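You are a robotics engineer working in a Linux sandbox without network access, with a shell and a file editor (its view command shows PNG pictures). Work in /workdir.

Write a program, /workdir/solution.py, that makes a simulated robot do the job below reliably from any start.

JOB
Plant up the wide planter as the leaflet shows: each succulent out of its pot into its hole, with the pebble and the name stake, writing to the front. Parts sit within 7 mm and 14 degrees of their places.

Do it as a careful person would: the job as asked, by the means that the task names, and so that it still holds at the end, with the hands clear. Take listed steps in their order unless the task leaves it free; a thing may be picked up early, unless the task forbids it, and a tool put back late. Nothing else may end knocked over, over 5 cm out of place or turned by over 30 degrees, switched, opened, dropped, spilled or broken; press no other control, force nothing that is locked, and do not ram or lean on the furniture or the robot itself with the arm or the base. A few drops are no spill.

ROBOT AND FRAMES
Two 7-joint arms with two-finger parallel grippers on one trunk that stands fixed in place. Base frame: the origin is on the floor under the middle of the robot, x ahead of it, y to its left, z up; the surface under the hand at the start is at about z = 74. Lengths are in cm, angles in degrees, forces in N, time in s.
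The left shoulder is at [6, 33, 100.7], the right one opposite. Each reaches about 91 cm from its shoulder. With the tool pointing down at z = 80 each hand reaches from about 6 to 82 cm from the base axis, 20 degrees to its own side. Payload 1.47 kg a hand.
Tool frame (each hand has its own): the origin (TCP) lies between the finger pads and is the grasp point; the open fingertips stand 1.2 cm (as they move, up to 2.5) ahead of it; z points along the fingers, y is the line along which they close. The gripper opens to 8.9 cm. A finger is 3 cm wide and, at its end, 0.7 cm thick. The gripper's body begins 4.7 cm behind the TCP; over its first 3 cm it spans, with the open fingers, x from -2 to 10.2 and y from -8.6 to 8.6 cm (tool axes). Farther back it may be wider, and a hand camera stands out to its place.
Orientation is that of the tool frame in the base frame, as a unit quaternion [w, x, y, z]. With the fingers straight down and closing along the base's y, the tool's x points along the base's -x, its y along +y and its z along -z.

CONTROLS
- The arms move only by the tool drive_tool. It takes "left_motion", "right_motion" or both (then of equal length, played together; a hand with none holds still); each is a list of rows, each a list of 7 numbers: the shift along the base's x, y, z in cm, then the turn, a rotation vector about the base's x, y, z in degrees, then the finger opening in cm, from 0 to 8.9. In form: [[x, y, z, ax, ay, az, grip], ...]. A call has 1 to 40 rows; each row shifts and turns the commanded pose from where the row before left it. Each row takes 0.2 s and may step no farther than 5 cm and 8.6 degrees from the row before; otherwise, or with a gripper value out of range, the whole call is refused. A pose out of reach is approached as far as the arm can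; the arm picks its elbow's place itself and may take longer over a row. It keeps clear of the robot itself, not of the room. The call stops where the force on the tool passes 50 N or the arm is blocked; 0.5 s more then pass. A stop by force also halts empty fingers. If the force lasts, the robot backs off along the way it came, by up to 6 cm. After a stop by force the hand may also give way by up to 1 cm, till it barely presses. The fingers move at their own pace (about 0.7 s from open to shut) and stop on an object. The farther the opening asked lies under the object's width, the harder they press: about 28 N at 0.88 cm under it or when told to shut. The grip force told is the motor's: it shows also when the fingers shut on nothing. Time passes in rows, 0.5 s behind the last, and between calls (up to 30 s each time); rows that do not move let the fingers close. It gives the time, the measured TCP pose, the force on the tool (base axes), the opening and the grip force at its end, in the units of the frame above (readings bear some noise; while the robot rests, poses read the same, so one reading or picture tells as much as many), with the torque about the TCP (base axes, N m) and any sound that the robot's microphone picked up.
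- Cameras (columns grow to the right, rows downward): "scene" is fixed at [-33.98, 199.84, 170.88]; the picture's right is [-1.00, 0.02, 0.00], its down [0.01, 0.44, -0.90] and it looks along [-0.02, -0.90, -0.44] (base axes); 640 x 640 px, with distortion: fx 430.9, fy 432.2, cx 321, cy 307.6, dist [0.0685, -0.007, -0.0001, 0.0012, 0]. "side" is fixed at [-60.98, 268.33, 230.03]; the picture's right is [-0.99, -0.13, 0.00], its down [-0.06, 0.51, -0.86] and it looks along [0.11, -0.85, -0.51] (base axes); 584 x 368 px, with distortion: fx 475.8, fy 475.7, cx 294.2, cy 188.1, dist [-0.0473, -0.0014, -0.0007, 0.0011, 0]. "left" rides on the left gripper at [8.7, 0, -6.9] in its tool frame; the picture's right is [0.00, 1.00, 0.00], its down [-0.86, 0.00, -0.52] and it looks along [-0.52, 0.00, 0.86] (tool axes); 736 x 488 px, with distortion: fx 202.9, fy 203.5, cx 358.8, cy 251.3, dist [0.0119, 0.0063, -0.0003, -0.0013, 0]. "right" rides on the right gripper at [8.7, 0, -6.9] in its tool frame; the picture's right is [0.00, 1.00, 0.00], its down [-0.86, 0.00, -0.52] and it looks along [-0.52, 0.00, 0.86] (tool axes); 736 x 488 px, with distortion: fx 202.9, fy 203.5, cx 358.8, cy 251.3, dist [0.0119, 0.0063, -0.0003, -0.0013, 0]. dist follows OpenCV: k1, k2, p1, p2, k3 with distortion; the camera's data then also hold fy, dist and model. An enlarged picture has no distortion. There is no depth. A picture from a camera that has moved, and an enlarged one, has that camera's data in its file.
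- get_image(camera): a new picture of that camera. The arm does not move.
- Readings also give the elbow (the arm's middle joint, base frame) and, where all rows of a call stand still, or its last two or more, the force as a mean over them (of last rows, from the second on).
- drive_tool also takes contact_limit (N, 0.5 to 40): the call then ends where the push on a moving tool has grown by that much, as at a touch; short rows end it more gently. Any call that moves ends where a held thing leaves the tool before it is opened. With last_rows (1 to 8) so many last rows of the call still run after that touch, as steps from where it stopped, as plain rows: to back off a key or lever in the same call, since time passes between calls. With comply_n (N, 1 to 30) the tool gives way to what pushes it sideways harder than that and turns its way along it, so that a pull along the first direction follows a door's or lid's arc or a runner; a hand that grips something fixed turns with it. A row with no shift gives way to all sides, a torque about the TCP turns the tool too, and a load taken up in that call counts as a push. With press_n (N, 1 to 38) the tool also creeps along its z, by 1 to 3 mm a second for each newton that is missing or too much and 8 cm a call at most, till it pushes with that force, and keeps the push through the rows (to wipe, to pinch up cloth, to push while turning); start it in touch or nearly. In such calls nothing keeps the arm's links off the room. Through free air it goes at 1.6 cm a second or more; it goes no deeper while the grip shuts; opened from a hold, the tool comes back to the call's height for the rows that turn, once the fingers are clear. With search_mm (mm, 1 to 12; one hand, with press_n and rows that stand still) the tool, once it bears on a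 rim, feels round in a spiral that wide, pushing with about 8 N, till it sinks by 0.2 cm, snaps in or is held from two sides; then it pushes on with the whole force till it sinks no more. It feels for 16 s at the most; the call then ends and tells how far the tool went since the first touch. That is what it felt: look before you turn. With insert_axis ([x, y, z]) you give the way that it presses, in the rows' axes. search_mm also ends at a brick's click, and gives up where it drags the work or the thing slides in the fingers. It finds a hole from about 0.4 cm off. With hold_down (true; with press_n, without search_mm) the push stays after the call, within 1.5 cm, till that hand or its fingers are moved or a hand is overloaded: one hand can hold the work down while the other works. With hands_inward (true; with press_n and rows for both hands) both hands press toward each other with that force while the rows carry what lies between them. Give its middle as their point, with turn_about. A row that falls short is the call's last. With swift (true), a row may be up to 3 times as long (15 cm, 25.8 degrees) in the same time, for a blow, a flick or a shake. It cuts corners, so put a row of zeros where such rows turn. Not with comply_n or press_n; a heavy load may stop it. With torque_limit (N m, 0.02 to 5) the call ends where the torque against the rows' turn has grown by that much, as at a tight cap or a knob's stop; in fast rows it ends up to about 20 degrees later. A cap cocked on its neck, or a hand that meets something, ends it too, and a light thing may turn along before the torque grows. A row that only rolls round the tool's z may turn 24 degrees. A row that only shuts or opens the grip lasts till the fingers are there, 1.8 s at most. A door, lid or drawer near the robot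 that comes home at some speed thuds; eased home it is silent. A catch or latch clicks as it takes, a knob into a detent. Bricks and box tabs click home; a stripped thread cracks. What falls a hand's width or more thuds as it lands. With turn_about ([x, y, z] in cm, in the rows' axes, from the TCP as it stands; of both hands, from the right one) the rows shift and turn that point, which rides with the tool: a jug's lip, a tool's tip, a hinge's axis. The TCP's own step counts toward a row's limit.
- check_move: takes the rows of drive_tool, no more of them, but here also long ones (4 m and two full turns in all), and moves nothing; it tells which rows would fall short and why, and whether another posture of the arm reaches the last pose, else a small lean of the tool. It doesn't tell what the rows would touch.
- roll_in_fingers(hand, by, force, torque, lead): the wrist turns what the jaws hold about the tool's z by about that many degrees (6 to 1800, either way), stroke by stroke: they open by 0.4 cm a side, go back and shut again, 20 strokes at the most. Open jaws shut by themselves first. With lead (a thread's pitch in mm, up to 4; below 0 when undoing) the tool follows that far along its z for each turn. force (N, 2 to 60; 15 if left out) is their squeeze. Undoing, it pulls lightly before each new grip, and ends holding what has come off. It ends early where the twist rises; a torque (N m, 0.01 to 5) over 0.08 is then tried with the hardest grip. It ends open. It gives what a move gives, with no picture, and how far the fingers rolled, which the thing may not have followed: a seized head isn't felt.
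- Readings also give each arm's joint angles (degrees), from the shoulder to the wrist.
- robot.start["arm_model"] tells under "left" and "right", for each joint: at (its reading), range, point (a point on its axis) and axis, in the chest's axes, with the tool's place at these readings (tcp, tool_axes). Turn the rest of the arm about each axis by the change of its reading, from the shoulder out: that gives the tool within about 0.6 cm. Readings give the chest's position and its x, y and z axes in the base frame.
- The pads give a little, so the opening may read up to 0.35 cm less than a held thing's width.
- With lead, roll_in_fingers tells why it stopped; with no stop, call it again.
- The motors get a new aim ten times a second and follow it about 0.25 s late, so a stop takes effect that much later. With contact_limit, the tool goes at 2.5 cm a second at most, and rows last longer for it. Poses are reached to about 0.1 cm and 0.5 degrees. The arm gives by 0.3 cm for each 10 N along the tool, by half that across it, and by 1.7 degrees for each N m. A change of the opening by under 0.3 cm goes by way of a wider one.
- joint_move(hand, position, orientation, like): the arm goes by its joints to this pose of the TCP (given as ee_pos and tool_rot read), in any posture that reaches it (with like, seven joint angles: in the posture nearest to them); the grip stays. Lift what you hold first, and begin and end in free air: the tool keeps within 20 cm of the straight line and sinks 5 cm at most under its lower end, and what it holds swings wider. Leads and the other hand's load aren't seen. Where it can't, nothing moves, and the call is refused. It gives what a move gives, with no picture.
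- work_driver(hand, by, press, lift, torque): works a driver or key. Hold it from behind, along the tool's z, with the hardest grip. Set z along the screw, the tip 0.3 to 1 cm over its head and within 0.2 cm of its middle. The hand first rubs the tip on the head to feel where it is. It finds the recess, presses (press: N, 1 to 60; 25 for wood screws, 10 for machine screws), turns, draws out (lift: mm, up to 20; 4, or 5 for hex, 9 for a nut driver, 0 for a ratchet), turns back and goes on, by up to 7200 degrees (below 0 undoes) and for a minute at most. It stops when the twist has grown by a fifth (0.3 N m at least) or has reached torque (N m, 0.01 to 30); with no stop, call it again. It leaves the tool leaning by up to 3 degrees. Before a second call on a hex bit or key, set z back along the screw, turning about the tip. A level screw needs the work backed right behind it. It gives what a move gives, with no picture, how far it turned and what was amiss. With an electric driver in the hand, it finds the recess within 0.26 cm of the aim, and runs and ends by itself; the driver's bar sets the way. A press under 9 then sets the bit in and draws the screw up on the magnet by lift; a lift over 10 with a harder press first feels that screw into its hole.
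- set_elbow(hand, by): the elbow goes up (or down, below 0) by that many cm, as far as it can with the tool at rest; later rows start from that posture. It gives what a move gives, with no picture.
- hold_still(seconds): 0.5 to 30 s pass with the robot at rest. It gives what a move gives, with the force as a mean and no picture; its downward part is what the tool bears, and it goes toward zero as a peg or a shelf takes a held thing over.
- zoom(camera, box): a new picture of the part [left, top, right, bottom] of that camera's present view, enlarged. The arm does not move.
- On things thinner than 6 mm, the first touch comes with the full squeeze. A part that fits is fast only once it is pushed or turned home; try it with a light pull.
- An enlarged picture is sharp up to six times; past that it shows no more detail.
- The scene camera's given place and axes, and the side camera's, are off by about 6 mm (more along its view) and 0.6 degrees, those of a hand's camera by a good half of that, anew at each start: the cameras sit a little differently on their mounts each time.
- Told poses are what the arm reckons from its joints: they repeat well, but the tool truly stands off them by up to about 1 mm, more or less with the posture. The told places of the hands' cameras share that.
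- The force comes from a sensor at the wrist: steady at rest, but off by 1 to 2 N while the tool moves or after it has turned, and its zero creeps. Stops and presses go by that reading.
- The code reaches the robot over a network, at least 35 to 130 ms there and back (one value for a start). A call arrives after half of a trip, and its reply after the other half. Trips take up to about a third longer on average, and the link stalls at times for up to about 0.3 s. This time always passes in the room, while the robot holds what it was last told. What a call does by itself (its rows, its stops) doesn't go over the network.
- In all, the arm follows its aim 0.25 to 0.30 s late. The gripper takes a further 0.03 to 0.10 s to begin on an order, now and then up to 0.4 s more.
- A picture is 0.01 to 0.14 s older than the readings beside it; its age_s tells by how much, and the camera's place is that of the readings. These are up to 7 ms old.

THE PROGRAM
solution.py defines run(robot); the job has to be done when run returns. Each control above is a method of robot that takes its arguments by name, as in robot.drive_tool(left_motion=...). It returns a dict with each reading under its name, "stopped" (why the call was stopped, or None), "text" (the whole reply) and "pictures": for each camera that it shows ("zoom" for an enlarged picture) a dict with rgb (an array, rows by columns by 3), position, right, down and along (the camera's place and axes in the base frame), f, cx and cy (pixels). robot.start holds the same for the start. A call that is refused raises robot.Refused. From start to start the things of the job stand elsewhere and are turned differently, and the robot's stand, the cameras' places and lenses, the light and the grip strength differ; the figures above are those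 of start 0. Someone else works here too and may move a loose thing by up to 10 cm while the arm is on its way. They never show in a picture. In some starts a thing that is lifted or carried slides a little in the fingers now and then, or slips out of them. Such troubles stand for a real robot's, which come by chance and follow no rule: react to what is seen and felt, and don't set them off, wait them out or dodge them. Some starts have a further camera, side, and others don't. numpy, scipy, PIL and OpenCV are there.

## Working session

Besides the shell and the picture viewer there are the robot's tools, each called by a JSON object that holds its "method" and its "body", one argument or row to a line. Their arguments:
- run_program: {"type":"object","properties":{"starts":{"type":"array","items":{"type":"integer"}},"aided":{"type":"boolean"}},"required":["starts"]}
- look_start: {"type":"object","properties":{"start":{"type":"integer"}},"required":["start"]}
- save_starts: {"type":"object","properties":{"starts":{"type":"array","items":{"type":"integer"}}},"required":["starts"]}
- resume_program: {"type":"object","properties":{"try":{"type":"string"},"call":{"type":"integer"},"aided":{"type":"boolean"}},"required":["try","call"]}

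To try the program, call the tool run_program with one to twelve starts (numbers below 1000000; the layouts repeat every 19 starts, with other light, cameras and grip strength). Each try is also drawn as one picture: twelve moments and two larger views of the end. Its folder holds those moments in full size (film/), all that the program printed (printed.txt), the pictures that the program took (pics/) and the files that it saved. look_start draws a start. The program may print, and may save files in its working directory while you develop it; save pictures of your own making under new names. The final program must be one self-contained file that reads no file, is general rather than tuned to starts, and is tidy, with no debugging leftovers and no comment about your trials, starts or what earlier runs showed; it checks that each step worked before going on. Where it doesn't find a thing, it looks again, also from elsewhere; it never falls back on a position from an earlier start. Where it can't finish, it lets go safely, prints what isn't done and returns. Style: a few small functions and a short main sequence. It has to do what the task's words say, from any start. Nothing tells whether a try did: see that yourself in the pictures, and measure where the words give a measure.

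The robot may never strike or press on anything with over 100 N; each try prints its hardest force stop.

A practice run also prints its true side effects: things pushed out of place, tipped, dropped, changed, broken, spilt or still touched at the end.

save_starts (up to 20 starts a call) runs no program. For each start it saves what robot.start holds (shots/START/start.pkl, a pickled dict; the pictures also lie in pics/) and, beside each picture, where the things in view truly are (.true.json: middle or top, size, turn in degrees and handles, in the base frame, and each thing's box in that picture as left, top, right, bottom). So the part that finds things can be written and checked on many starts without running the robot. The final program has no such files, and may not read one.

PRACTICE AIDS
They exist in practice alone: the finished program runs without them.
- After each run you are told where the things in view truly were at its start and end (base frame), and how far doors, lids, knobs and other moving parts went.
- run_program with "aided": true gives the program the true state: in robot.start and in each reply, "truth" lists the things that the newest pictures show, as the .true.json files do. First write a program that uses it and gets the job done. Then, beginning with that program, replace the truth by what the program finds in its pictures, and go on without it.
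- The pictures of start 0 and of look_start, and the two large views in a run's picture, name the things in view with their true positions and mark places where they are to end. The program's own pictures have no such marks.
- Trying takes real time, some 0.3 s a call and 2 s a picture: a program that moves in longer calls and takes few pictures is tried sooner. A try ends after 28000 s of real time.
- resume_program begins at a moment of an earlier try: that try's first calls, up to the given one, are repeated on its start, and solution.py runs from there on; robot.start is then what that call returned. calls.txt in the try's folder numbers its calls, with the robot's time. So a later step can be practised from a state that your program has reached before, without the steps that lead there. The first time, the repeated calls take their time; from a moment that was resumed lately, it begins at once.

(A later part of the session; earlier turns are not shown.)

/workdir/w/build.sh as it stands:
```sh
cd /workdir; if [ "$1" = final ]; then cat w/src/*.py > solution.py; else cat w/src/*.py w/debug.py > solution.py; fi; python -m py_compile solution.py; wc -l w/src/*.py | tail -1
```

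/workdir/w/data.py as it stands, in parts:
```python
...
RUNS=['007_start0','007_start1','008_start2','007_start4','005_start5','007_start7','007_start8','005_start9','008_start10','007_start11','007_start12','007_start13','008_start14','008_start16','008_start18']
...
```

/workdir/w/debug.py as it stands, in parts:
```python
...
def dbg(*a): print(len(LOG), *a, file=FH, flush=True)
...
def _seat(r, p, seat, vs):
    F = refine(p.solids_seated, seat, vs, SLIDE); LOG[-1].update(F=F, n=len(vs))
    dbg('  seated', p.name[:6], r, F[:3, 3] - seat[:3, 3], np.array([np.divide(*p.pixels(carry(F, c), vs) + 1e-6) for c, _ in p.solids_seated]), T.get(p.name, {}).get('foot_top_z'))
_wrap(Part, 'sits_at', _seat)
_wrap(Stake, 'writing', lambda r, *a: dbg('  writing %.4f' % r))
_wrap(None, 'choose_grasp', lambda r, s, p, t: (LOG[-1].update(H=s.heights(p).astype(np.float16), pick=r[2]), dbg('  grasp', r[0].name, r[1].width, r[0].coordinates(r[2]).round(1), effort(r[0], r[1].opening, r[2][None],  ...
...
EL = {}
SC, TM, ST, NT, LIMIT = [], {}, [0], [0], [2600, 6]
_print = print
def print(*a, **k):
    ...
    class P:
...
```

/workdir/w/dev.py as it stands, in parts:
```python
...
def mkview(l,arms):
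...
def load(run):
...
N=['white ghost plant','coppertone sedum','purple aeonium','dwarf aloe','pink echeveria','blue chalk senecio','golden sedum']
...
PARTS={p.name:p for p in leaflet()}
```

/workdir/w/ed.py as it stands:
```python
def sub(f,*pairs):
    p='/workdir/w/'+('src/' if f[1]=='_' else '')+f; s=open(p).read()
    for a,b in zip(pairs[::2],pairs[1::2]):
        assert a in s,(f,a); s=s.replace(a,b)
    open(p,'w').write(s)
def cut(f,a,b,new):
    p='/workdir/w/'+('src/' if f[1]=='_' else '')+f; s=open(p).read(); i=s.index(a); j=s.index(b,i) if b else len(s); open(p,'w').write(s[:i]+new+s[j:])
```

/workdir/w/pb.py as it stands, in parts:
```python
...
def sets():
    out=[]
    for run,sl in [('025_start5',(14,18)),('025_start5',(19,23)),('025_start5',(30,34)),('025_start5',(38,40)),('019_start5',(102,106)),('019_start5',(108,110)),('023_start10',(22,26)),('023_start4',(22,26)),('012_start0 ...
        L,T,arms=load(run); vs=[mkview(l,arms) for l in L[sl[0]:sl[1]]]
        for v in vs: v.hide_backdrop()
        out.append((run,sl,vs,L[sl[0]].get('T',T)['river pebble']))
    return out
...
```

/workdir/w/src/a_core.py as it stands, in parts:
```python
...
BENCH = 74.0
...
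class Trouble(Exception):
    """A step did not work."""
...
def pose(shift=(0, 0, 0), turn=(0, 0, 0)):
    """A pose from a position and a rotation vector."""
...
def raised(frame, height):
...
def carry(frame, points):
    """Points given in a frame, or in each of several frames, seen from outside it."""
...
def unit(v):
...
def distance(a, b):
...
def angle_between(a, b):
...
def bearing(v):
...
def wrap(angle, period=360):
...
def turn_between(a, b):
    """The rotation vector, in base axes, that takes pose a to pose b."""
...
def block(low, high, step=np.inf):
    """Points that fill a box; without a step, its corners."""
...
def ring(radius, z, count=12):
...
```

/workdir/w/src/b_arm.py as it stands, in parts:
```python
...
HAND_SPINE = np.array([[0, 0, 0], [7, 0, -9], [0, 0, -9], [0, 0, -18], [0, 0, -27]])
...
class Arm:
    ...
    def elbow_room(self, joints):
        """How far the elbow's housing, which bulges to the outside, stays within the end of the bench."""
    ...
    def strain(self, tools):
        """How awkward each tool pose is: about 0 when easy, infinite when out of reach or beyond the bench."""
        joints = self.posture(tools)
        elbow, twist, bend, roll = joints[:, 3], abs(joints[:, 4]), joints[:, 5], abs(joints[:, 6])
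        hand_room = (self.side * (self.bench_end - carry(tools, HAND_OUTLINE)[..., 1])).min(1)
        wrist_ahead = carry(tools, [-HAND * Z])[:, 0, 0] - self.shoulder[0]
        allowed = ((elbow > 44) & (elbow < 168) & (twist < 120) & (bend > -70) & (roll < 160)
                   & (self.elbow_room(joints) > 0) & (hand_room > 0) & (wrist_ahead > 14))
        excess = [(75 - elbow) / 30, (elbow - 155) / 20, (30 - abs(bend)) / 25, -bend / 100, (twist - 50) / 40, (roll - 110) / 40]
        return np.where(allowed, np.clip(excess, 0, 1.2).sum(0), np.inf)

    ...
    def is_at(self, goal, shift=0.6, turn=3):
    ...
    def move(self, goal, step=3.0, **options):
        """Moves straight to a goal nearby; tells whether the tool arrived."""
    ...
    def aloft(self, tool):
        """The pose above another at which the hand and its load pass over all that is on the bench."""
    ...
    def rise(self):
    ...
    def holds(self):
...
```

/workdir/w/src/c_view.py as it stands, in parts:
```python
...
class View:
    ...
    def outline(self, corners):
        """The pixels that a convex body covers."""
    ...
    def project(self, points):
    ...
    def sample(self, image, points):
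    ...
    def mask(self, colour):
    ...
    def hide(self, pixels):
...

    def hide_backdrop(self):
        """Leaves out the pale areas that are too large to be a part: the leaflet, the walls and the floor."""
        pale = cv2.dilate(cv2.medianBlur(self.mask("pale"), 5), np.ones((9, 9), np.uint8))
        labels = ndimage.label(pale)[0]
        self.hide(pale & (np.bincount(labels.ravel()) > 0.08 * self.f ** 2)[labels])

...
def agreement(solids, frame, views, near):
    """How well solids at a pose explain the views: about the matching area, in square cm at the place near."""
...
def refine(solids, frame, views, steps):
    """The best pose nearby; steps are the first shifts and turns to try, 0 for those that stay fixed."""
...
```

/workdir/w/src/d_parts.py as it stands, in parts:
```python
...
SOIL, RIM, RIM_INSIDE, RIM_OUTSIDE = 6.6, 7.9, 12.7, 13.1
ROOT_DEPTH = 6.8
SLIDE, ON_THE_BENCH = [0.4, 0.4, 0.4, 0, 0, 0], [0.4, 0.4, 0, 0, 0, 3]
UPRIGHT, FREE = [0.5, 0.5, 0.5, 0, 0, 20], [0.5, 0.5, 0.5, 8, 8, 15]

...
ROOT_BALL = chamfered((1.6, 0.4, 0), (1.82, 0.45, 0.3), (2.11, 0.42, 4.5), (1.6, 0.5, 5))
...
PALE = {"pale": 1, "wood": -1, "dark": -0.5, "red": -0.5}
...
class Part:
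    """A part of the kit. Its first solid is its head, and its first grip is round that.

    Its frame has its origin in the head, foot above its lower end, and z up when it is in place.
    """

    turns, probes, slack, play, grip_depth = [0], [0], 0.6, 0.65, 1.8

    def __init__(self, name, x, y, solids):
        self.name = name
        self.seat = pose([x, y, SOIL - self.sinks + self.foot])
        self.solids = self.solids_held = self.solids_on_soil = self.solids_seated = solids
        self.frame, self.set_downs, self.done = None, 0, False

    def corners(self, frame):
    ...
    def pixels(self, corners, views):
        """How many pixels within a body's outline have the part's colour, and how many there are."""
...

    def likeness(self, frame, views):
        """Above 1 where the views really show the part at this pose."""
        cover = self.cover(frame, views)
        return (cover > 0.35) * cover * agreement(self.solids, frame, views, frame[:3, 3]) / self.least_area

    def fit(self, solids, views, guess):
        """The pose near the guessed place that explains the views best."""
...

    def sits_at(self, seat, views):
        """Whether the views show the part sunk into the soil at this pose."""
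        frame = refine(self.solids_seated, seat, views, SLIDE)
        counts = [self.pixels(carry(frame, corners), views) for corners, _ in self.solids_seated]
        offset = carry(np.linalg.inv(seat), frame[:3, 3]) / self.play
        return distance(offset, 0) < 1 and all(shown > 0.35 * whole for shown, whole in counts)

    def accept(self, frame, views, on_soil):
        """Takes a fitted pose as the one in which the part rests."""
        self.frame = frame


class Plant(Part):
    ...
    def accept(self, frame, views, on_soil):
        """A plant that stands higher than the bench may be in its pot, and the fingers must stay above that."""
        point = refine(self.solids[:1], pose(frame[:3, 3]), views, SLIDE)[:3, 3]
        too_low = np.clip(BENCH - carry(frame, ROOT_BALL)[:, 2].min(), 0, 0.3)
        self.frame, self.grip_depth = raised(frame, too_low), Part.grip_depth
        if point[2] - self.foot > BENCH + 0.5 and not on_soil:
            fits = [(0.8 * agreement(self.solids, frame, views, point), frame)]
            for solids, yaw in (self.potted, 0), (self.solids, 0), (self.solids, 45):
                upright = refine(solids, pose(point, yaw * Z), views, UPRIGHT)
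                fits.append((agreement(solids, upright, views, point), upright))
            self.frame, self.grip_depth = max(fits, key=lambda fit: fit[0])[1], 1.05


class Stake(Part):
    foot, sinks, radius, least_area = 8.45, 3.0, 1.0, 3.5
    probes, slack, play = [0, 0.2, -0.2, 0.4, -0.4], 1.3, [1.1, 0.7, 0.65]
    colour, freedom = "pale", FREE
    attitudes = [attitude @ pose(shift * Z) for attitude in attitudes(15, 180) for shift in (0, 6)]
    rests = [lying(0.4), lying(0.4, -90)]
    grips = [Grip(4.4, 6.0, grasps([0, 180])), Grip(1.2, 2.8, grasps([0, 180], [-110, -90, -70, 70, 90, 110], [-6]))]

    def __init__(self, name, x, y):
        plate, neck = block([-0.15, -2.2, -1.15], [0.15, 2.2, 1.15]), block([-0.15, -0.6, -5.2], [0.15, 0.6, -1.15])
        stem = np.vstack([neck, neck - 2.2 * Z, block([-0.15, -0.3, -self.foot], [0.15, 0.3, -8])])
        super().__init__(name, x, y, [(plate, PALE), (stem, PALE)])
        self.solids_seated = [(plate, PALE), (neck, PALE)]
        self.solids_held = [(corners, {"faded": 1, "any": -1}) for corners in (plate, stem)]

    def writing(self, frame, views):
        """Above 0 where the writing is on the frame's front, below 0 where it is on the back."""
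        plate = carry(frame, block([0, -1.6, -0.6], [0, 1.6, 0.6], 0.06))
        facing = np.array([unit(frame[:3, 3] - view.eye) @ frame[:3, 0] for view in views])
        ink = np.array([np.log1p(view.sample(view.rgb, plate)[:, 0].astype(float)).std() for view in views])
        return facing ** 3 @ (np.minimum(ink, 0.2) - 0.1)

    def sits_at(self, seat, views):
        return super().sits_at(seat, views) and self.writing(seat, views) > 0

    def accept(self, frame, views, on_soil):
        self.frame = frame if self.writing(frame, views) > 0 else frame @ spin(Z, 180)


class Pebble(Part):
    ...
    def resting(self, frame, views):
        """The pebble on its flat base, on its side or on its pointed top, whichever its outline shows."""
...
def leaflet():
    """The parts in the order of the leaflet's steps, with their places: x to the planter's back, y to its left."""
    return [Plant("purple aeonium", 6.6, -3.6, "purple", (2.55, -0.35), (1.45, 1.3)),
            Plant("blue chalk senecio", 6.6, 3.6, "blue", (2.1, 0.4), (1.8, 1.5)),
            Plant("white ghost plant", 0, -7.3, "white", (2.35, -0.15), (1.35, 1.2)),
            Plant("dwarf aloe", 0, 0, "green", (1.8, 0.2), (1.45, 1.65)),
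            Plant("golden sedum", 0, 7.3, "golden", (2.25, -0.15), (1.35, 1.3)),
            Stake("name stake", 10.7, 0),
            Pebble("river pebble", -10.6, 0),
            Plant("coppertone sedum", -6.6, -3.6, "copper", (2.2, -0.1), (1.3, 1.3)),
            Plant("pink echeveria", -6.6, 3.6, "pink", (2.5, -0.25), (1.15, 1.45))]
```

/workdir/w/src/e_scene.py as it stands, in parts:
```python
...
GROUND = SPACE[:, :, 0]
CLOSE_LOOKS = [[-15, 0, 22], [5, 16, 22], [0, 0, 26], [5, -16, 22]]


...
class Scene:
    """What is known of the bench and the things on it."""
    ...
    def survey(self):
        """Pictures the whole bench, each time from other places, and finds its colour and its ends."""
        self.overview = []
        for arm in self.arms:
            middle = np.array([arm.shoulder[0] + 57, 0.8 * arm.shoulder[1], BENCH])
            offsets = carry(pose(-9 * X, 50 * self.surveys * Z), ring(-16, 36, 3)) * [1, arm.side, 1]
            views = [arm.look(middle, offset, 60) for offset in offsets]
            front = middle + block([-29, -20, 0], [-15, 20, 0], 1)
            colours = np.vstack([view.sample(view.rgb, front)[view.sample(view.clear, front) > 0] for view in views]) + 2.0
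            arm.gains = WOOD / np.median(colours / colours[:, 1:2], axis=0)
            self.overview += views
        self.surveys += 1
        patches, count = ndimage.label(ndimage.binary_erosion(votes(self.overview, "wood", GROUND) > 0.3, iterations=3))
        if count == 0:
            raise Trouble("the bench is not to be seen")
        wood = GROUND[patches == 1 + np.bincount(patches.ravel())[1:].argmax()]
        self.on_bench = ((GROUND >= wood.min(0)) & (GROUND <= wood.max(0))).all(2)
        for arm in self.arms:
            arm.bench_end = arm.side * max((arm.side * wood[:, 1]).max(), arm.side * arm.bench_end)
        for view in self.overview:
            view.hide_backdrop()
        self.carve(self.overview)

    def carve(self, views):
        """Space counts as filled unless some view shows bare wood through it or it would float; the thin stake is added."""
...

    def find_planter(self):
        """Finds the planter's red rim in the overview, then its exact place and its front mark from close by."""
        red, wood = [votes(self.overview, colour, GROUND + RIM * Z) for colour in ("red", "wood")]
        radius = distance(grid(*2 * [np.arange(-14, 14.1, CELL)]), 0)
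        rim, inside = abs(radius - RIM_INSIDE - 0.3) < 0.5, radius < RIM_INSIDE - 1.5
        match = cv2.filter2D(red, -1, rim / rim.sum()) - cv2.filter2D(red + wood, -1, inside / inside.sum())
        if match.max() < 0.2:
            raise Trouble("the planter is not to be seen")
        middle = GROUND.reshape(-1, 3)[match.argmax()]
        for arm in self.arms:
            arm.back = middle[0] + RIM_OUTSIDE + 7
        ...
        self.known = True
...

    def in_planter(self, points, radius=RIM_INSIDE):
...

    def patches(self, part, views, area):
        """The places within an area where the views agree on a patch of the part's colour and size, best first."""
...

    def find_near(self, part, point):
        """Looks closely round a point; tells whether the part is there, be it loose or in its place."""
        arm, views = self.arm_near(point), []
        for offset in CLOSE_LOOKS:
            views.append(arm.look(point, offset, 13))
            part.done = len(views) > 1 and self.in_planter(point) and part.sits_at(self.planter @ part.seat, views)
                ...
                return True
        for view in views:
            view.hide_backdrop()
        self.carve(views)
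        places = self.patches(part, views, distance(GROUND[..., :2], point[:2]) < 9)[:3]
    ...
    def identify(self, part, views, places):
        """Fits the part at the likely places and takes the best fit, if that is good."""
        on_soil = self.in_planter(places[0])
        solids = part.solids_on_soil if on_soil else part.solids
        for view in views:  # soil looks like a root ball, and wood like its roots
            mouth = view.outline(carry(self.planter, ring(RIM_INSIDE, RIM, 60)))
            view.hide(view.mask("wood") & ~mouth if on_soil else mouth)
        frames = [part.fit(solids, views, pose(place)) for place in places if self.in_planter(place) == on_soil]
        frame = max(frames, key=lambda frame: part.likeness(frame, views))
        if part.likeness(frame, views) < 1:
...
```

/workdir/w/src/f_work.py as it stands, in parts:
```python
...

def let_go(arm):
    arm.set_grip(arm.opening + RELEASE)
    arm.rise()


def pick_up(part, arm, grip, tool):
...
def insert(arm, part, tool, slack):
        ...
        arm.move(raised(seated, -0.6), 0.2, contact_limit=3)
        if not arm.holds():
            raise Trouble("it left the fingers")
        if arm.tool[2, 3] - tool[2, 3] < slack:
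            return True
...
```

View /tmp/m.png

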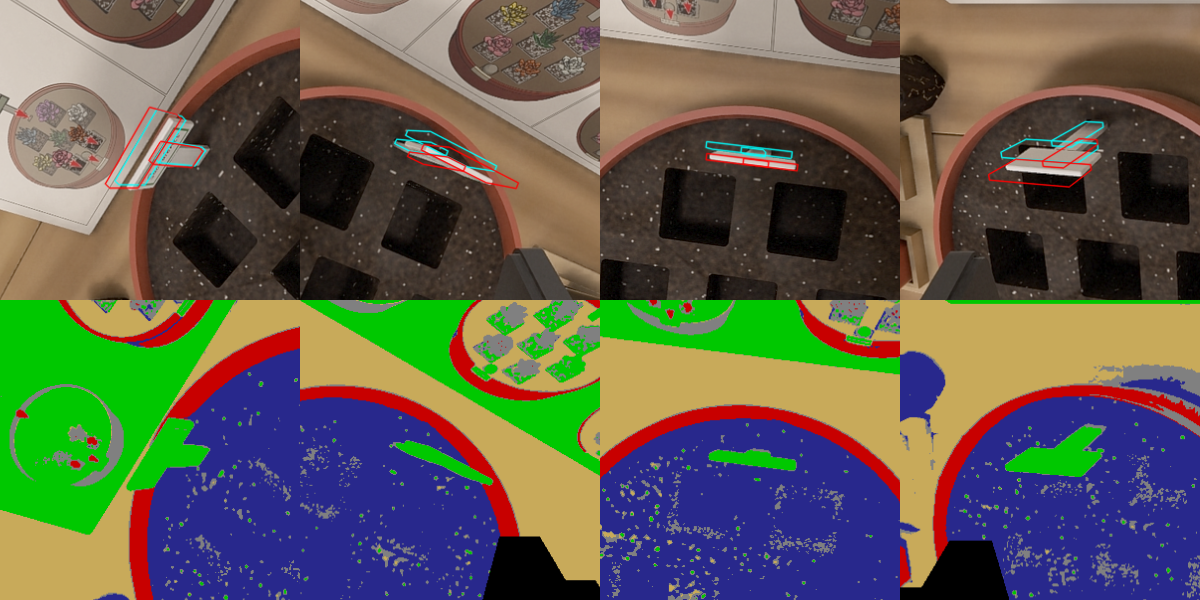

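```bash
cd /workdir/w; cat > e1.py <<'E'
from ed import *
cut('d_parts.py','''    def sits_at(self, seat, views):
        """Whether the views show''','''    def accept(self, frame, views, on_soil):
        """Takes''','''    def sits_at(self, seat, views):
        """Whether the views show the part sunk into the soil at this pose."""
        frame = refine(self.solids_seated, seat, views, self.wobble)
        counts = [self.pixels(carry(frame, corners), views) for corners, _ in self.solids_seated]
        offset = carry(np.linalg.inv(seat), frame[:3, 3]) / self.play
        return (distance(offset, 0) < 1 and all(shown > 0.35 * whole for shown, whole in counts)
                and self.right_way_round(frame, views))

    def right_way_round(self, frame, views):
        return True

''')
sub('d_parts.py','''    def sits_at(self, seat, views):
        return super().sits_at(seat, views) and self.writing(seat, views) > 0
''','''    def right_way_round(self, frame, views):
        return self.writing(frame, views) > 0
''','''    def sits_at(self, seat, views):
        return super().sits_at(seat, views) and self.resting(seat, views)[2, 2] == 1
''','''    def right_way_round(self, frame, views):
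        return self.resting(frame, views)[2, 2] == 1
''','turns, probes, slack, play, grip_depth = [0], [0], 0.6, 0.65, 1.8','turns, probes, slack, grip_depth = [0], [0], 0.6, 1.8\n    wobble, play = SLIDE, 0.65',
'probes, slack, play = [0, 0.2, -0.2, 0.4, -0.4], 1.3, [1.1, 0.7, 0.65]','probes, slack = [0, 0.2, -0.2, 0.4, -0.4], 1.3\n    wobble, play = [0.4, 0.4, 0.4, 0, 4, 0], [1.3, 0.9, 1.3]',
'''    def likeness(self, frame, views):''','''    def likeness(self, frame, views, on_soil):''',
'''        return (cover > 0.35) * cover * agreement(self.solids, frame, views, frame[:3, 3]) / self.least_area''',
'''        area = max(agreement(solids, frame, views, frame[:3, 3]) for solids in [self.solids] + on_soil * [self.solids_seated])
        return (cover > 0.35) * cover * area / self.least_area''',
'''        self.solids_seated = [(plate, PALE), (neck, PALE)]
''','''        self.solids_seated = self.solids_on_soil = [(plate, PALE), (neck, PALE)]
''')
sub('e_scene.py','part.likeness(frame, views)','part.likeness(frame, views, on_soil)','on_soil = self.in_planter(places[0])','on_soil = bool(self.in_planter(places[0]))',
'''        for view in views:
            view.hide_backdrop()
        self.carve(views)''','''        for view in views:
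            view.hide(view.backdrop() & ~self.mouth(view))
        self.carve(views)''','view.hide_backdrop()','view.hide(view.backdrop())',
'''            mouth = view.outline(carry(self.planter, ring(RIM_INSIDE, RIM, 60)))
            view.hide(view.mask("wood") & ~mouth if on_soil else mouth)''','''            view.hide(view.mask("wood") & ~self.mouth(view) if on_soil else self.mouth(view))''',
'''    def patches(''','''    def mouth(self, view):
        """The pixels within the planter's rim."""
        return view.outline(carry(self.planter, ring(RIM_INSIDE, RIM, 60)))

    def patches(''')
sub('c_view.py','''    def hide_backdrop(self):
        """Leaves out the pale''','''    def backdrop(self):
        """The pale''','self.hide(pale & (np.bincount(labels.ravel()) > 0.08 * self.f ** 2)[labels])','return pale & (np.bincount(labels.ravel()) > 0.08 * self.f ** 2)[labels]')
sub('pb.py','v.hide_backdrop()','v.hide(v.backdrop())')
E
python e1.py; cat > st2.py <<'E'
from dev import *
for run in ['031_start3','019_start5','018_start5','018_start6','018_start9','012_start0']:
    L,T,arms=load(run); P=PARTS['name stake']
    if T.get('_planter') is None: continue
    seat=T['_planter']@P.seat; grp=[]
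    for i,l in enumerate(L):
        t=l['T'].get(P.name)
        if t and abs(t['centre'][2]-82.4)<.2 and (l['tag']=='review' or l['tag']=='find_near' and l['part']==P.name):
            v=mkview(l,arms)
            if l['tag']=='review' or distance(v.project(seat[:3,3]),v.size/2)<60:
                if grp and grp[-1][-1][0]==i-1 and len(grp[-1])<4: grp[-1].append((i,v))
                else: grp.append([(i,v)])
    for g in grp:
        vs=[v for _,v in g]
        for n in range(2,len(vs)+1):
            F=refine(P.solids_seated,seat,vs[:n],P.wobble); print(run,g[0][0],n,F[:3,3]-seat[:3,3],turn_between(seat,F).round()[1],L[g[0][0]]['T'][P.name]['tilt'],'writing %.4f'%P.writing(F,vs[:n]),P.sits_at(seat,vs[:n]))
        print('   ink',[(round(float(unit(F[:3, 3] - view.eye) @ F[:3, 0]),2),round(float(np.log1p(view.sample(view.rgb, carry(F, block([0, -1.6, -0.6], [0, 1.6, 0.6], 0.06)))[:, 0].astype(float)).std()),2)) for view in vs])
        if len(vs)==4:
            s=Scene.__new__(Scene); s.arms=arms; s.planter=T['_planter']; s.parts=leaflet(); s.on_bench=GROUND[...,0]>29
            for v in vs: v.hide(v.backdrop()&~s.mouth(v))
            pl=s.patches(P,vs,distance(GROUND[...,:2],seat[:2,3])<9)[:3]
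            P.frame=None; ok=s.identify(P,vs,pl); print('   ',pl.tolist(),ok,ok and (P.frame[:3,3]-seat[:3,3],turn_between(seat,P.frame).round()),P.likeness(F,vs,True))
E
python st2.py
```

```text
031_start3 35 2 [-0.76 -0.39  1.89] 0.0 6 writing 0.0111 False
031_start3 35 3 [-0.51 -0.45  1.46] 6.0 6 writing 0.0184 False
031_start3 35 4 [-0.45 -0.27  0.72] 2.0 6 writing 0.0146 True
   ink [(0.49, 0.46), (0.18, 0.83), (0.04, 0.07), (-0.3, 0.01)]
    [[70.0, 8.0, 84.0]] True (array([-0.6 , -0.17, -0.02]), array([ 0., -5., -1.])) 0.6463668582049124
031_start3 105 2 [-0.7  -0.44  1.59] 2.0 6 writing 0.0136 False
031_start3 105 3 [-0.59 -0.4   1.44] 4.0 6 writing 0.0164 False
031_start3 105 4 [-0.55 -0.18 -0.15] -5.0 6 writing 0.0105 True
   ink [(0.38, 0.26), (0.08, 0.07), (-0.08, 0.09), (-0.38, 0.01)]
    [[70.0, 8.5, 82.0]] True (array([-0.56, -0.2 , -0.24]), array([ 1., -5., -1.])) 1.3248557631404196
019_start5 100 2 [ 0.02 -0.22 -0.05] 1.0 2 writing 0.0131 True
   ink [(0.49, 0.44), (0.22, 0.23)]
019_start5 126 2 [-0.08  0.1   0.12] 5.0 0 writing 0.0649 True
019_start5 126 3 [0.   0.02 0.03] 4.0 0 writing 0.1125 True
019_start5 126 4 [0.   0.01 0.03] 4.0 0 writing 0.1260 True
   ink [(0.84, 0.21), (0.55, 0.12), (0.79, 0.47), (0.52, 0.38)]
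    [[70.5, 8.5, 83.0], [78.5, 8.0, 80.0], [78.5, 11.0, 80.0]] True (array([-0.11, -0.03,  0.12]), array([1., 1., 1.])) 1.9213401636400502
```

```bash
cd /workdir/w; cat > e1.py <<'E'
from ed import *
sub('d_parts.py','wobble, play = [0.4, 0.4, 0.4, 0, 4, 0], [1.3, 0.9, 1.3]','wobble, play, looks = [0.4, 0.4, 0, 0, 4, 0], 1.25, [[-22, 0, 19], *CLOSE_LOOKS[1:]]',
'wobble, play = SLIDE, 0.65','wobble, play, looks = SLIDE, 0.65, CLOSE_LOOKS',
'''        offset = carry(np.linalg.inv(seat), frame[:3, 3]) / self.play
        return (distance(offset, 0) < 1 and all(shown > 0.35 * whole for shown, whole in counts)
                and self.right_way_round(frame, views))''','''        return (distance(frame[:3, 3], seat[:3, 3]) < self.play and all(shown > 0.35 * whole for shown, whole in counts)
                and self.right_way_round(frame, views))''',
'ROOT_DEPTH = 6.8\n','ROOT_DEPTH = 6.8\nCLOSE_LOOKS = [[-15, 0, 22], [5, 16, 22], [0, 0, 26], [5, -16, 22]]\n')
sub('e_scene.py','CLOSE_LOOKS = [[-15, 0, 22], [5, 16, 22], [0, 0, 26], [5, -16, 22]]\n','','''        for offset in CLOSE_LOOKS:
''','''        for offset in part.looks:
''')
sub('debug.py',"F = refine(p.solids_seated, seat, vs, SLIDE)","F = refine(p.solids_seated, seat, vs, p.wobble)")
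E
python e1.py; python st2.py; sh build.sh
```

```text
031_start3 35 2 [-0.61 -0.19  0.  ] -4.0 6 writing 0.0058 True
031_start3 35 3 [-0.45 -0.25  0.  ] 4.0 6 writing 0.0148 True
031_start3 35 4 [-0.6  -0.16  0.  ] -5.0 6 writing 0.0107 True
   ink [(0.38, 0.25), (0.08, 0.07), (-0.08, 0.03), (-0.38, 0.01)]
    [[70.0, 8.0, 84.0]] True (array([-0.6 , -0.17, -0.02]), array([ 0., -5., -1.])) 1.2502471912074813
031_start3 105 2 [-0.62 -0.23  0.  ] -5.0 6 writing 0.0057 True
031_start3 105 3 [-0.5  -0.23  0.  ] 3.0 6 writing 0.0123 True
031_start3 105 4 [-0.6  -0.19  0.  ] -5.0 6 writing 0.0075 True
   ink [(0.38, 0.25), (0.08, 0.11), (-0.09, 0.06), (-0.39, 0.06)]
    [[70.0, 8.5, 82.0]] True (array([-0.56, -0.2 , -0.24]), array([ 1., -5., -1.])) 1.2225341874161777
019_start5 100 2 [-0.01 -0.24  0.  ] 1.0 2 writing 0.0129 True
   ink [(0.49, 0.44), (0.21, 0.24)]
019_start5 126 2 [0.02 0.08 0.  ] 7.0 0 writing 0.0682 True
019_start5 126 3 [0.04 0.03 0.  ] 5.0 0 writing 0.1132 True
019_start5 126 4 [0.03 0.01 0.  ] 4.0 0 writing 0.1252 True
   ink [(0.84, 0.2), (0.55, 0.12), (0.79, 0.45), (0.52, 0.38)]
    [[70.5, 8.5, 83.0], [78.5, 8.0, 80.0], [78.5, 11.0, 80.0]] True (array([-0.11, -0.03,  0.12]), array([1., 1., 1.])) 1.938174947683797
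 1132 total
```

{"method": "run_program", "body": {
  "starts": [103,110]
}}

```text
start 103: the program crashed; ended at 445 s after 226 calls; force stops 0; side effects: bowl gold is still touched; picture: runs/032_start103/film.png
truly, at the start (base frame, cm): white ghost plant middle [69.9, 26.7, 79.4], turned -95.0 degrees; coppertone sedum middle [71.6, 10.4, 78.2], turned -100.0 degrees; purple aeonium middle [54.3, 33.2, 78.2], turned -82.0 degrees; dwarf aloe middle [46.5, 13.4, 76.1], turned -70.0 degrees; pink echeveria middle [77.4, -42.6, 78.2], turned 82.0 degrees; blue chalk senecio middle [69.3, -54.1, 76.2], turned -161.0 degrees; golden sedum middle [48.3, -32.0, 76.2], turned 74.0 degrees; name stake middle [60.2, -44.5, 79.7], turned -90.0 degrees; river pebble middle [60.0, -38.0, 76.0], turned -90.0 degrees; dwarf aloe nursery pot middle [60.2, 18.3, 77.8], turned -95.0 degrees; purple aeonium nursery pot middle [60.9, 27.3, 77.8], turned -95.0 degrees; wide planter middle [64.5, -6.5, 77.9], turned -90.0 degrees
truly, at the end (base frame, cm): white ghost plant middle [64.5, -14.0, 80.4], turned 180.0 degrees; coppertone sedum middle [71.6, 10.4, 78.2], turned -100.0 degrees; purple aeonium middle [71.3, -9.8, 80.4], turned -90.0 degrees; dwarf aloe middle [64.5, -6.7, 80.8], turned 93.0 degrees; pink echeveria middle [77.4, -42.6, 78.2], turned 82.0 degrees; blue chalk senecio middle [70.8, -2.9, 80.7], turned -92.0 degrees; golden sedum middle [48.3, -31.9, 93.8], turned 72.0 degrees; name stake middle [60.2, -44.5, 79.7], turned -90.0 degrees; river pebble middle [60.0, -38.0, 76.0], turned -90.0 degrees; golden sedum nursery pot middle [60.0, -29.5, 77.8], turned -90.0 degrees; three-pot board middle [64.5, -36.5, 75.7], turned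 -90.0 degrees; pink echeveria nursery pot middle [69.0, -29.5, 77.8], turned -90.0 degrees; blue chalk senecio nursery pot middle [69.0, -38.5, 77.8], turned -90.0 degrees; wide planter middle [64.5, -6.5, 77.9], turned -90.0 degrees; greenhouse roof board middle [60.0, -35.5, 56.3], turned -90.0 degrees
golden sedum: the left hand was stopped on its way up
golden sedum: the left hand was stopped on its way up
golden sedum: the left hand was stopped on its way up
golden sedum: the left hand was stopped on its way up
golden sedum: the left hand was stopped on its way up
golden sedum: the left hand was stopped on its way up
golden sedum: the left hand was stopped on its way up
Traceback (most recent call last):
  File "solution.py", line 1207, in run
    try: _run(P())
         ~~~~^^^^^
  File "solution.py", line 1126, in run
    attempt(install, scene, part)
    ~~~~~~~^^^^^^^^^^^^^^^^^^^^^^
  File "solution.py", line 1114, in attempt
    step(*arguments)
    ~~~~^^^^^^^^^^^^
  File "solution.py", line 1092, in install
    free_hands(scene, part)
    ~~~~~~~~~~^^^^^^^^^^^^^
  File "solution.py", line 1080, in free_hands
    arm.travel(raised(spot, 10))
    ~~~~~~~~~~^^^^^^^^^^^^^^^^^^
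  File "solution.py", line 298, in travel
    self.rise()
    ~~~~~~~~~^^
  File "solution.py", line 293, in rise
    if not self.is_at(self.aloft(self.tool)) and not self.move(self.aloft(self.tool), 1.5):
                                                     ~~~~~~~~~^^^^^^^^^^^^^^^^^^^^^^^^^^^^
  File "solution.py", line 275, in move
    return self.drive(rows, **options) and self.is_at(goal)
           ~~~~~~~~~~^^^^^^^^^^^^^^^^^
  File "solution.py", line 267, in drive
    if self.read(self.robot.drive_tool(**{self.name + "_motion": motion}, **options))["stopped"]:
                 ~~~~~~~~~~~~~~~~~~~~~^^^^^^^^^^^^^^^^^^^^^^^^^^^^^^^^^^^^^^^^^^^^^^
  File "solution.py", line 1191, in f
    if time.time() - t0 > LIMIT[0] or NT[0] > LIMIT[1]: raise SystemError('abort')
                                                        ^^^^^^^^^^^^^^^^^^^^^^^^^^
SystemError: abort

start 110: the program ran to its end; ended at 682 s after 364 calls; force stops 0; side effects: none; picture: runs/032_start110/film.png
truly, at the start (base frame, cm): white ghost plant middle [74.0, 40.7, 79.4], turned -90.0 degrees; coppertone sedum middle [82.7, 34.4, 78.2], turned -147.0 degrees; purple aeonium middle [55.1, 30.7, 78.2], turned 69.0 degrees; dwarf aloe middle [65.0, 31.5, 79.8], turned -90.0 degrees; pink echeveria middle [57.6, -30.7, 78.2], turned -64.0 degrees; blue chalk senecio middle [72.3, -36.2, 78.5], turned 119.0 degrees; golden sedum middle [54.3, -19.1, 76.2], turned 171.0 degrees; name stake middle [65.2, -29.5, 79.7], turned -90.0 degrees; river pebble middle [65.0, -23.0, 76.0], turned -90.0 degrees; dwarf aloe nursery pot middle [65.0, 31.5, 77.8], turned -90.0 degrees; wide planter middle [69.5, 8.5, 77.9], turned -90.0 degrees; golden sedum nursery pot middle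 [65.0, -14.5, 77.8], turned -90.0 degrees; purple aeonium nursery pot middle [65.0, 40.5, 77.8], turned -90.0 degrees
truly, at the end (base frame, cm): white ghost plant middle [69.4, 1.1, 80.4], turned -90.0 degrees; coppertone sedum middle [62.9, 4.9, 80.4], turned 180.0 degrees; purple aeonium middle [75.9, 5.2, 80.4], turned 1.0 degrees; dwarf aloe middle [69.5, 8.5, 80.8], turned -89.0 degrees; pink echeveria middle [63.2, 12.5, 80.4], turned -89.0 degrees; blue chalk senecio middle [75.8, 12.0, 80.7], turned -92.0 degrees; golden sedum middle [69.4, 15.8, 80.4], turned -91.0 degrees; name stake middle [80.3, 8.6, 82.4], turned -90.0 degrees; river pebble middle [59.0, 8.5, 81.2], turned -29.0 degrees; purple aeonium nursery pot middle [65.0, 40.5, 77.8], turned -90.0 degrees; dwarf aloe nursery pot middle [65.1, 31.6, 77.8], turned -90.0 degrees
All parts are in place.
```

```bash
cd /workdir/w; cat > show.sh <<'E'
cd /workdir; for d in runs/$1*; do echo $d; cat $d/dbg.txt | grep -v "^[0-9]* *stop drive_tool 3 .*touch\| rim \| elbow" | sed -e 's/  */ /g; s/\[ /[/g; s/ \]/]/g; s/np.float64//g; s/\([ [-]\)0\./\1./g; s/like //g; s/\. / /g; s/^[0-9]* \(gr\|go\|ins\|sl\|wr\)/+\1/; s/^ cover/+cov/; s/\(insert [A-Za-z]* \[[^]]*\]\).*/\1/; s/ None$//' | cut -c1-150 | tr '\n' '~' | sed 's/~+/ /g' | tr '~' '\n'; done
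E
sh show.sh 032
```

```text
runs/032_start103
6 survey ends [(57.0), (-66.5)] [array([.92, 1 , 1.1]), array([.99, 1 , 1.06])]
14 planter [64.42 -6.37] .26
 5.1 5.118 PURPLE [54.27 33.08 80.83] tilt 1 1.8 grasp left 4.6 [54 33.4 81.8 -22.9 -17.8  128.2] [.84] cov .82 19 gripped 5.09 goal [70.8 -9.5 84 -25.8 -15.2  120.1] [1.15] insert True [.05  .01]
22 seated purple True [.2 -.05 .02] [.74]
 10.0 10.026 BLUE C [70.04 -56.27 76.92] tilt 76 1.8 grasp right 4.2 [69 -53.1 77.7 5.3 1.9 - 107.7] [.46] cov .81 27 gripped 4.26 goal [40.5 -8.5 77.7 -70.1   89.9] [9.03]
 5.3 5.331 BLUE C [40.31 -9.19 80.74] tilt 5 1.8 grasp right 4.6 [40.1 -9 81.7 -13.9 -18.1  152.2] [.53] cov .63 32 gripped 4.48 goal [70.8 -3 84 17.5 -9.5  240.2] [.51] insert False [-.02 .01 4.9]
36 held 11.9 [40.65 -9.72 84.6] tilt 20 slid [-.25 -.26 .15] [-2  -4.] 4.48 goal [71 -3.2 84.1 16.4 -12.5  236.1] [.54] insert True [.02 .02 -.14]
39 seated blue c True [-.33 .05 .17] [.82]
 3.4 3.443 WHITE [69.84 26.65 81.93] tilt 0 1.05 grasp left 4.6 [69.8 26.4 83.6 18.9 -6.7  250.6] [.34] cov .61 44 gripped 4.33 goal [64.2 -13.6 84.7 -4.7 -19.3  165.4] [.79] insert True [.04 -.1 -.08]
47 seated white True [-.19 -.11 .24] [.67]
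 10.2 10.251 DWARF [44.41 12.78 76.3] tilt 86 1.8 grasp left 4.6 [44 12.6 77.5 13.8 -33.7  19.6] [1.95] cov .68 52 gripped 4.1 goal [63.3 -6.4 83.6 .3 -49.7  180.4] [3.32] insert True [.07 -.03 .02]
55 seated dwarf True [.18 - .37] [.73]
 10.6 10.659 GOLDEN [45.85 -31.08 76.59] tilt 83 1.8 grasp left 4.6 [45.3 -30.9 77.5 -12.2 -41.5  -15.5] [1.88] cov .70 60 gripped 4.6
60 stop drive_tool None [45.3, -30.89, 95.21] ['rm can: row 13 (row 13: the arm would meet the other arm; short by 1.0 cm and .0 degrees)']
60 PRINT golden sedum: the left hand was stopped on its way up
60 stop drive_tool None [45.31, -30.89, 95.19] [' arm can: row 1 (row 1: the arm would meet the other arm; short by 1.1 cm and .0 degrees)']
60 PRINT golden sedum: the left hand was stopped on its way up
60 stop drive_tool None [45.31, -30.89, 95.19] [' arm can: row 1 (row 1: the arm would meet the other arm; short by 1.1 cm and .0 degrees)']
60 PRINT golden sedum: the left hand was stopped on its way up
60 stop drive_tool None [45.31, -30.89, 95.19] [' arm can: row 1 (row 1: the arm would meet the other arm; short by 1.1 cm and .0 degrees)']
60 PRINT golden sedum: the left hand was stopped on its way up
60 stop drive_tool None [45.31, -30.89, 95.19] [' arm can: row 1 (row 1: the arm would meet the other arm; short by 1.1 cm and .0 degrees)']
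60 PRINT golden sedum: the left hand was stopped on its way up
60 stop drive_tool None [45.31, -30.89, 95.19] [' arm can: row 1 (row 1: the arm would meet the other arm; short by 1.1 cm and .0 degrees)']
60 PRINT golden sedum: the left hand was stopped on its way up
60 stop drive_tool None [45.31, -30.89, 95.19] [' arm can: row 1 (row 1: the arm would meet the other arm; short by 1.1 cm and .0 degrees)']
60 PRINT golden sedum: the left hand was stopped on its way up
60 real 770 cpu 60 {'joint_move': (95, array([334., 241.])), 'zoom': (60, array([114., .])), 'drive_tool': (42, array([119., 98.])), 'drive_toolc': (2
runs/032_start110
6 survey ends [(78.0), (-52.5)] [array([1.06, 1 , .97]), array([1.06, 1 , .95])]
14 planter [69.43 8.51] .15
 5.4 5.418 PURPLE [55.16 30.92 80.71] tilt 2 1.8 grasp left 4.6 [55 30.7 81.6 15.3 -13.2  233.6] [.41] cov .77 19 gripped 5.12 goal [75.8 5 83.9 -5.1 -19.5  165.2] [.72] insert True [.06 .04 -.06]
22 seated purple True [.09 .3 .28] [.8]
 5.2 5.226 BLUE C [72.34 -36.35 80.82] tilt 2 1.8 grasp right 4.6 [72.2 -36.3 81.6 -.6 -8.3  176.7] [.06] cov .64 27 gripped 4.33 goal [45 -10.1 81.6 10.3 -.3  270.] [3.84]
 5.9 5.931 BLUE C [45.16 -9.89 80.82] tilt 2 1.8 grasp left 4.6 [45.3 -9.6 81.8 -20.3 8.9  64.6] [.4] cov .65 32 gripped 4.33 goal [75.9 12.3 84 -17.3 -10.2  120.1] [.75] insert True [.11 -.06 .1]
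35 seated blue c True [-.19 .04 .24] [.82]
 2.8 2.839 WHITE [73.95 40.49 81.95] tilt 0 1.05 grasp left 4.6 [73.8 40.5 83.5 -2.6 -9.7  165.] [.16] cov .47 40 gripped 4.76 goal [69.4 1.3 84.5 -2.5 -9.6  165.1] [.48] insert True [.04 .05 -.03]
43 seated white True [-.05 -.25 .16] [.71]
 3.6 3.647 DWARF [65.03 31.5 81.93] tilt 0 1.05 grasp left 4.6 [64.9 31.6 83.5 -5 -8.7  150.2] [.08] cov .55 48 gripped 4.44 goal [69.4 8.6 84.6 -5 -8.8  150.2] [.75] insert True [.05 -.14 -.09]
51 seated dwarf True [-.02 .08 .31] [.82]
 10.3 10.355 GOLDEN [51.73 -18.86 76.57] tilt 85 1.8 grasp left 4.6 [51.3 -18.8 77.5 -3.8 -34.8  -13.2] [1.28] cov .70 56 gripped 4.28 goal [68.5 16 83.5 -12.4 -48.2  165.1] [2.91] insert False [.06 .05 4.94]
60 held 13.8 [45.03 10.31 84.45] tilt 50 slid [.25 -.21 .24] [-2 4 -79.] 4.24 goal [69.2 17 83.8 -50.5 .4  83.8] [2.99] insert True [.05 - -.08]
63 seated golden True [.02 -.15 .17] [.82]
 .1 2.4 2.467 writing .0587
67 NAME S [65.32 -29.44 83.39] tilt 4 1.8 grasp right 4.4 [64.7 -29.4 84.2 -.3 -56.1  179.9] [3.17] cov .78 68 gripped 4.4 goal [79.4 8.6 86.8 -.3 -60.2  180.] [4.7] insert True [.02 -.01 .05] writing .0369
71 seated name s True [.01 .01 .] [.98 .89]
 1.8 1.875 RIVER [64.92 -22.95 76.04] tilt 0 1.8 grasp right 2.4 [65.2 -23.4 77.8   - 120.] [.32] cov .80 76 gripped 2.39 goal [59.3 8.5 83 -.4 .2  180.1] [1.7] insert True [.04 -.03 .11]
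79 seated river True [.08 .01 .16] [.78]
 5.8 5.883 COPPER [82.36 34.54 80.86] tilt 2 1.8 grasp left 4.6 [82.1 34.4 81.8 7.2 -20.9  198.] [.86] cov .60 84 gripped 5.08 goal [62.6 4.9 84 -5.1 -19.2  165.2] [.56] insert True [-.01 .05 .11]
87 seated copper True [-.04 .19 .19] [.77]
 5.8 5.891 PINK E [57.45 -30.82 80.84] tilt 3 1.8 grasp right 4.6 [57.4 -31.1 81.7 16.8 -.9  265.7] [.23] cov .83 92 gripped 4.33 goal [62.7 11.9 83.9 17 -10  240.1] [1.14] insert True [.03 .03 .17]
95 seated pink e True [.12 .35 .39] [.88]
99 seated purple True [.21 .19 -.11] [.84]
99 seated blue c True [-.25  .05] [.83]
99 seated white True [-.06 -.3 -.02] [.77]
99 seated dwarf True [-.11 -.03 .34] [.8]
99 seated golden True [-.04 -.17 .08] [.79]
99 seated name s False [3.27 .13 .] [.86 .97]
99 seated river True [.03 -.07 .07] [.85]
99 seated copper True [-.11 .07 .26] [.8]
99 seated pink e True [.08 .17 .27] [.87] writing .0323
101 seated name s True [.01 .06 .] [.98 .87]
101 PRINT All parts are in place.
101 real 1225 cpu 93 {'joint_move': (149, array([504., 363.])), 'zoom': (101, array([183., .])), 'drive_tool': (63, array([188., 148.])), 'drive_toolc
```

```bash
cd /workdir/w; cat > e1.py <<'E'
from ed import *
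sub('b_arm.py','''        allowed = ((elbow > 44) & (elbow < 168) & (twist < 120) & (bend > -70) & (roll < 160)
                   & (self.elbow_room(joints) > 0) & (hand_room > 0) & (wrist_ahead > 14))''','''        from_parked = distance(carry(tools, HAND_SPINE)[..., None, :2], carry(self.other.home, HAND_SPINE)[:, :2])
        allowed = ((elbow > 44) & (elbow < 168) & (twist < 120) & (bend > -70) & (roll < 160) & (wrist_ahead > 14)
                   & (self.elbow_room(joints) > 0) & (hand_room > 0) & (from_parked.min((1, 2)) > 15.5))''',
'infinite when out of reach or beyond the bench."""','infinite when out of reach or without room."""',
'''        if not self.is_at(self.aloft(self.tool)) and not self.move(self.aloft(self.tool), 1.5):
            raise''','''        goal = self.aloft(self.tool)
        if not (self.is_at(goal) or self.move(goal, 1.5) or self.is_at(goal, 3, 10)):
            raise''')
sub('f_work.py','''    arm.rise()
    for again in''','''    arm.rise()
    check_hold(arm)
    for again in''','''        if not arm.holds():
            raise Trouble("it left the fingers")
''','''        check_hold(arm)
''','''def let_go(arm):''','''def check_hold(arm):
    if not arm.holds():
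        raise Trouble("it left the fingers")


def let_go(arm):''')
E
python e1.py; cat > up.py <<'E'
from dev import *
from multiprocessing import Pool
def one(r):
    cv2.setNumThreads(1); L,T,arms=load(r); out=[]
    for n in N:
        t=T.get(n); p=PARTS[n]
        if not t or t['tilt']>2 or t['foot_top_z'][0]>74.2: continue
        vs=[mkview(l,arms) for l in L if l['tag']==n]
        if len(vs)<3: continue
        c=np.array([*t['centre'][:2],80.8]); F=p.fit(p.solids,vs,pose(c+[.2,-.2,.4])); U=refine(p.solids,pose(F[:3,3],bearing(F[:3,0])*Z),vs,UPRIGHT)
        out.append([N.index(n)]+[x for G in (F,U) for x in (distance(G[:2,3],c[:2]),distance(carry(G,-6.8*Z)[:2],c[:2]),abs(wrap(bearing(G[:3,0])-t['yaw'],90)))]+[angle_between(F[:3,2],Z)])
    return out
R=np.array(sum(Pool(2).map(one,RUNS[:10]),[])); print(len(R)); print(R.mean(0),np.percentile(R,90,axis=0),R.max(0),sep='\n')
E
time python up.py
```

```text
39
[3.21 0.21 0.29 1.41 0.2  0.2  0.96 2.18]
[5.2  0.3  0.48 2.34 0.3  0.3  1.82 4.08]
[ 6.    0.4   1.6  16.44  0.36  0.36  2.87 15.32]
real	0m28.141s
user	0m44.846s
sys	0m0.708s
```

```bash
cd /workdir/w; cat > e1.py <<'E'
from ed import *
cut('d_parts.py','''        """A plant that stands higher than''','class Stake(Part)','''        """A plant that seems nearly upright is taken to be so. If it stands high, the fingers must stay above its pot."""
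        point = refine(self.solids[:1], pose(frame[:3, 3]), views, SLIDE)[:3, 3]
        height = -1 if on_soil else point[2] - self.foot - BENCH
        too_low = np.clip(BENCH - carry(frame, ROOT_BALL)[:, 2].min(), 0, 0.3)
        fits = [(0.8 * agreement(self.solids, frame, views, point), raised(frame, too_low))]
        for solids, yaw, least_height in (self.potted, 0, 0.5), (self.solids, 0, -0.5), (self.solids, 45, -0.5):
            if height > least_height:
                upright = refine(solids, pose(point, yaw * Z), views, UPRIGHT)
                fits.append((agreement(solids, upright, views, point), upright))
        self.frame = max(fits, key=lambda fit: fit[0])[1]
        self.grip_depth = 1.05 if height > 0.5 else Part.grip_depth


''')
E
python e1.py; cat > up.py <<'E'
from dev import *
from multiprocessing import Pool
def one(r):
    cv2.setNumThreads(1); L,T,arms=load(r); out=[]
    for n in N:
        t=T.get(n); p=PARTS[n]
        if not t or t['tilt']>70 or t['foot_top_z'][0]>74.2 and t['tilt']<3: continue
        vs=[mkview(l,arms) for l in L if l['tag']==n]
        if len(vs)<3: continue
        s=Scene.__new__(Scene); s.arms=arms; s.planter=pose([*T['wide planter']['centre'][:2],74]); s.parts=leaflet(); s.on_bench=GROUND[...,0]>29
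        assert s.identify(p,vs,s.patches(p,vs,distance(GROUND[...,:2],t['centre'][:2])<8)[:1]); G=p.frame
        e=carry(G,[0,0,t['size'][2]/2-6.8])-t['centre']; tl=angle_between(G[:3,2],Z); y=wrap(bearing(G[:3,0])-t['yaw'],90)
        out.append(f"\n{r} {n[:5]} {t['tilt']} {tl:.0f} {e} {y:.0f}" if t['tilt'] or tl>1 or abs(y)>5 or distance(e,0)>.45 else '.')
    return out
print(''.join(sum(Pool(2).map(one,RUNS),[])))
E
time python up.py; sh build.sh
```

```text
...................
005_start5 golde 18 0 [0.12 0.37 0.07] 15..
007_start7 dwarf 19 0 [ 0.21  0.09 -0.42] 1..........
008_start10 purpl 0 0 [ 0.36 -0.05 -0.36] -2.....
007_start11 dwarf 18 0 [ 0.1  -0.3   0.06] -2..
007_start11 golde 32 36 [ 0.24 -0.07 -0.18] -0.......................
 1140 total
real	0m51.710s
user	1m30.748s
sys	0m3.892s
```

```bash
cd /workdir/w; cat > up.py <<'E'
from dev import *
from multiprocessing import Pool
def one(r):
    cv2.setNumThreads(1); L,T,arms=load(r); out=[]
    for n in N:
        t=T.get(n); p=PARTS[n]
        if not t or t['tilt']>70 or t['foot_top_z'][0]>74.2 and t['tilt']<3: continue
        vs=[mkview(l,arms) for l in L if l['tag']==n]
        if len(vs)<3: continue
        s=Scene.__new__(Scene); s.arms=arms; s.planter=pose([*T['wide planter']['centre'][:2],74]); s.parts=leaflet(); s.on_bench=GROUND[...,0]>29
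        def acc(F,vs,_):
            pt=refine(p.solids[:1], pose(F[:3, 3]), vs, SLIDE)[:3, 3]
            u=max(agreement(p.solids,refine(p.solids,pose(pt,y*Z),vs,UPRIGHT),vs,pt) for y in (0,45))
            out.append((round(float(u/agreement(p.solids,F,vs,pt)),3),t['tilt'],round(angle_between(F[:3,2],Z))))
        p.accept=acc
        assert s.identify(p,vs,s.patches(p,vs,distance(GROUND[...,:2],t['centre'][:2])<8)[:1])
    return out
print(sorted(sum(Pool(2).map(one,RUNS),[]))[:14])
E
time python up.py
```

```text
[(0.752, 32, 36), (0.856, 18, 23), (0.868, 19, 19), (0.893, 18, 18), (0.91, 0, 15), (0.981, 0, 14), (0.986, 0, 4), (0.989, 0, 6), (0.99, 0, 7), (0.991, 0, 3), (0.993, 0, 2), (0.993, 0, 2), (0.993, 0, 3), (0.993, 0, 4)]
real	0m54.336s
user	1m37.201s
sys	0m4.213s
```

```bash
cd /workdir/w; cat > e1.py <<'E'
from ed import *
sub('d_parts.py','''        fits = [(0.8 * agreement(self.solids, frame, views, point), raised(frame, too_low))]''','''        self.grip_depth, doubt = (1.05, 0.8) if height > 0.5 else (Part.grip_depth, 0.93)
        fits = [(doubt * agreement(self.solids, frame, views, point), raised(frame, too_low))]''','''        self.grip_depth = 1.05 if height > 0.5 else Part.grip_depth
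''','')
sub('debug.py','[2600, 6]','[3000, 7]')
E
python e1.py; sh build.sh; cat > show.sh <<'E'
cd /workdir; for d in runs/$1*; do echo $d; cat $d/dbg.txt | grep -v "^[0-9]* *stop drive_tool 3 .*touch\| rim \| elbow\| real " | sed -e 's/  */ /g; s/\[ /[/g; s/ \]/]/g; s/np.float64//g; s/like //g; s/\.\([] ]\)/\1/g; s/\([ [-]\)0\./\1./g; s/^[0-9]* \(gr\|go\|ins\|sl\|wr\|se\)/+\1/; s/^ cover/+cov/; s/\(insert [A-Za-z]* \[[^]]*\]\).*/\1/; s/insert True.*/in/; s/seated \(.\).* True/ok:\1/; s/ None$//' | cut -c1-150 | tr '\n' '~' | sed 's/~+/ /g' | tr '~' '\n'; done
E
```

```text
 1140 total
```

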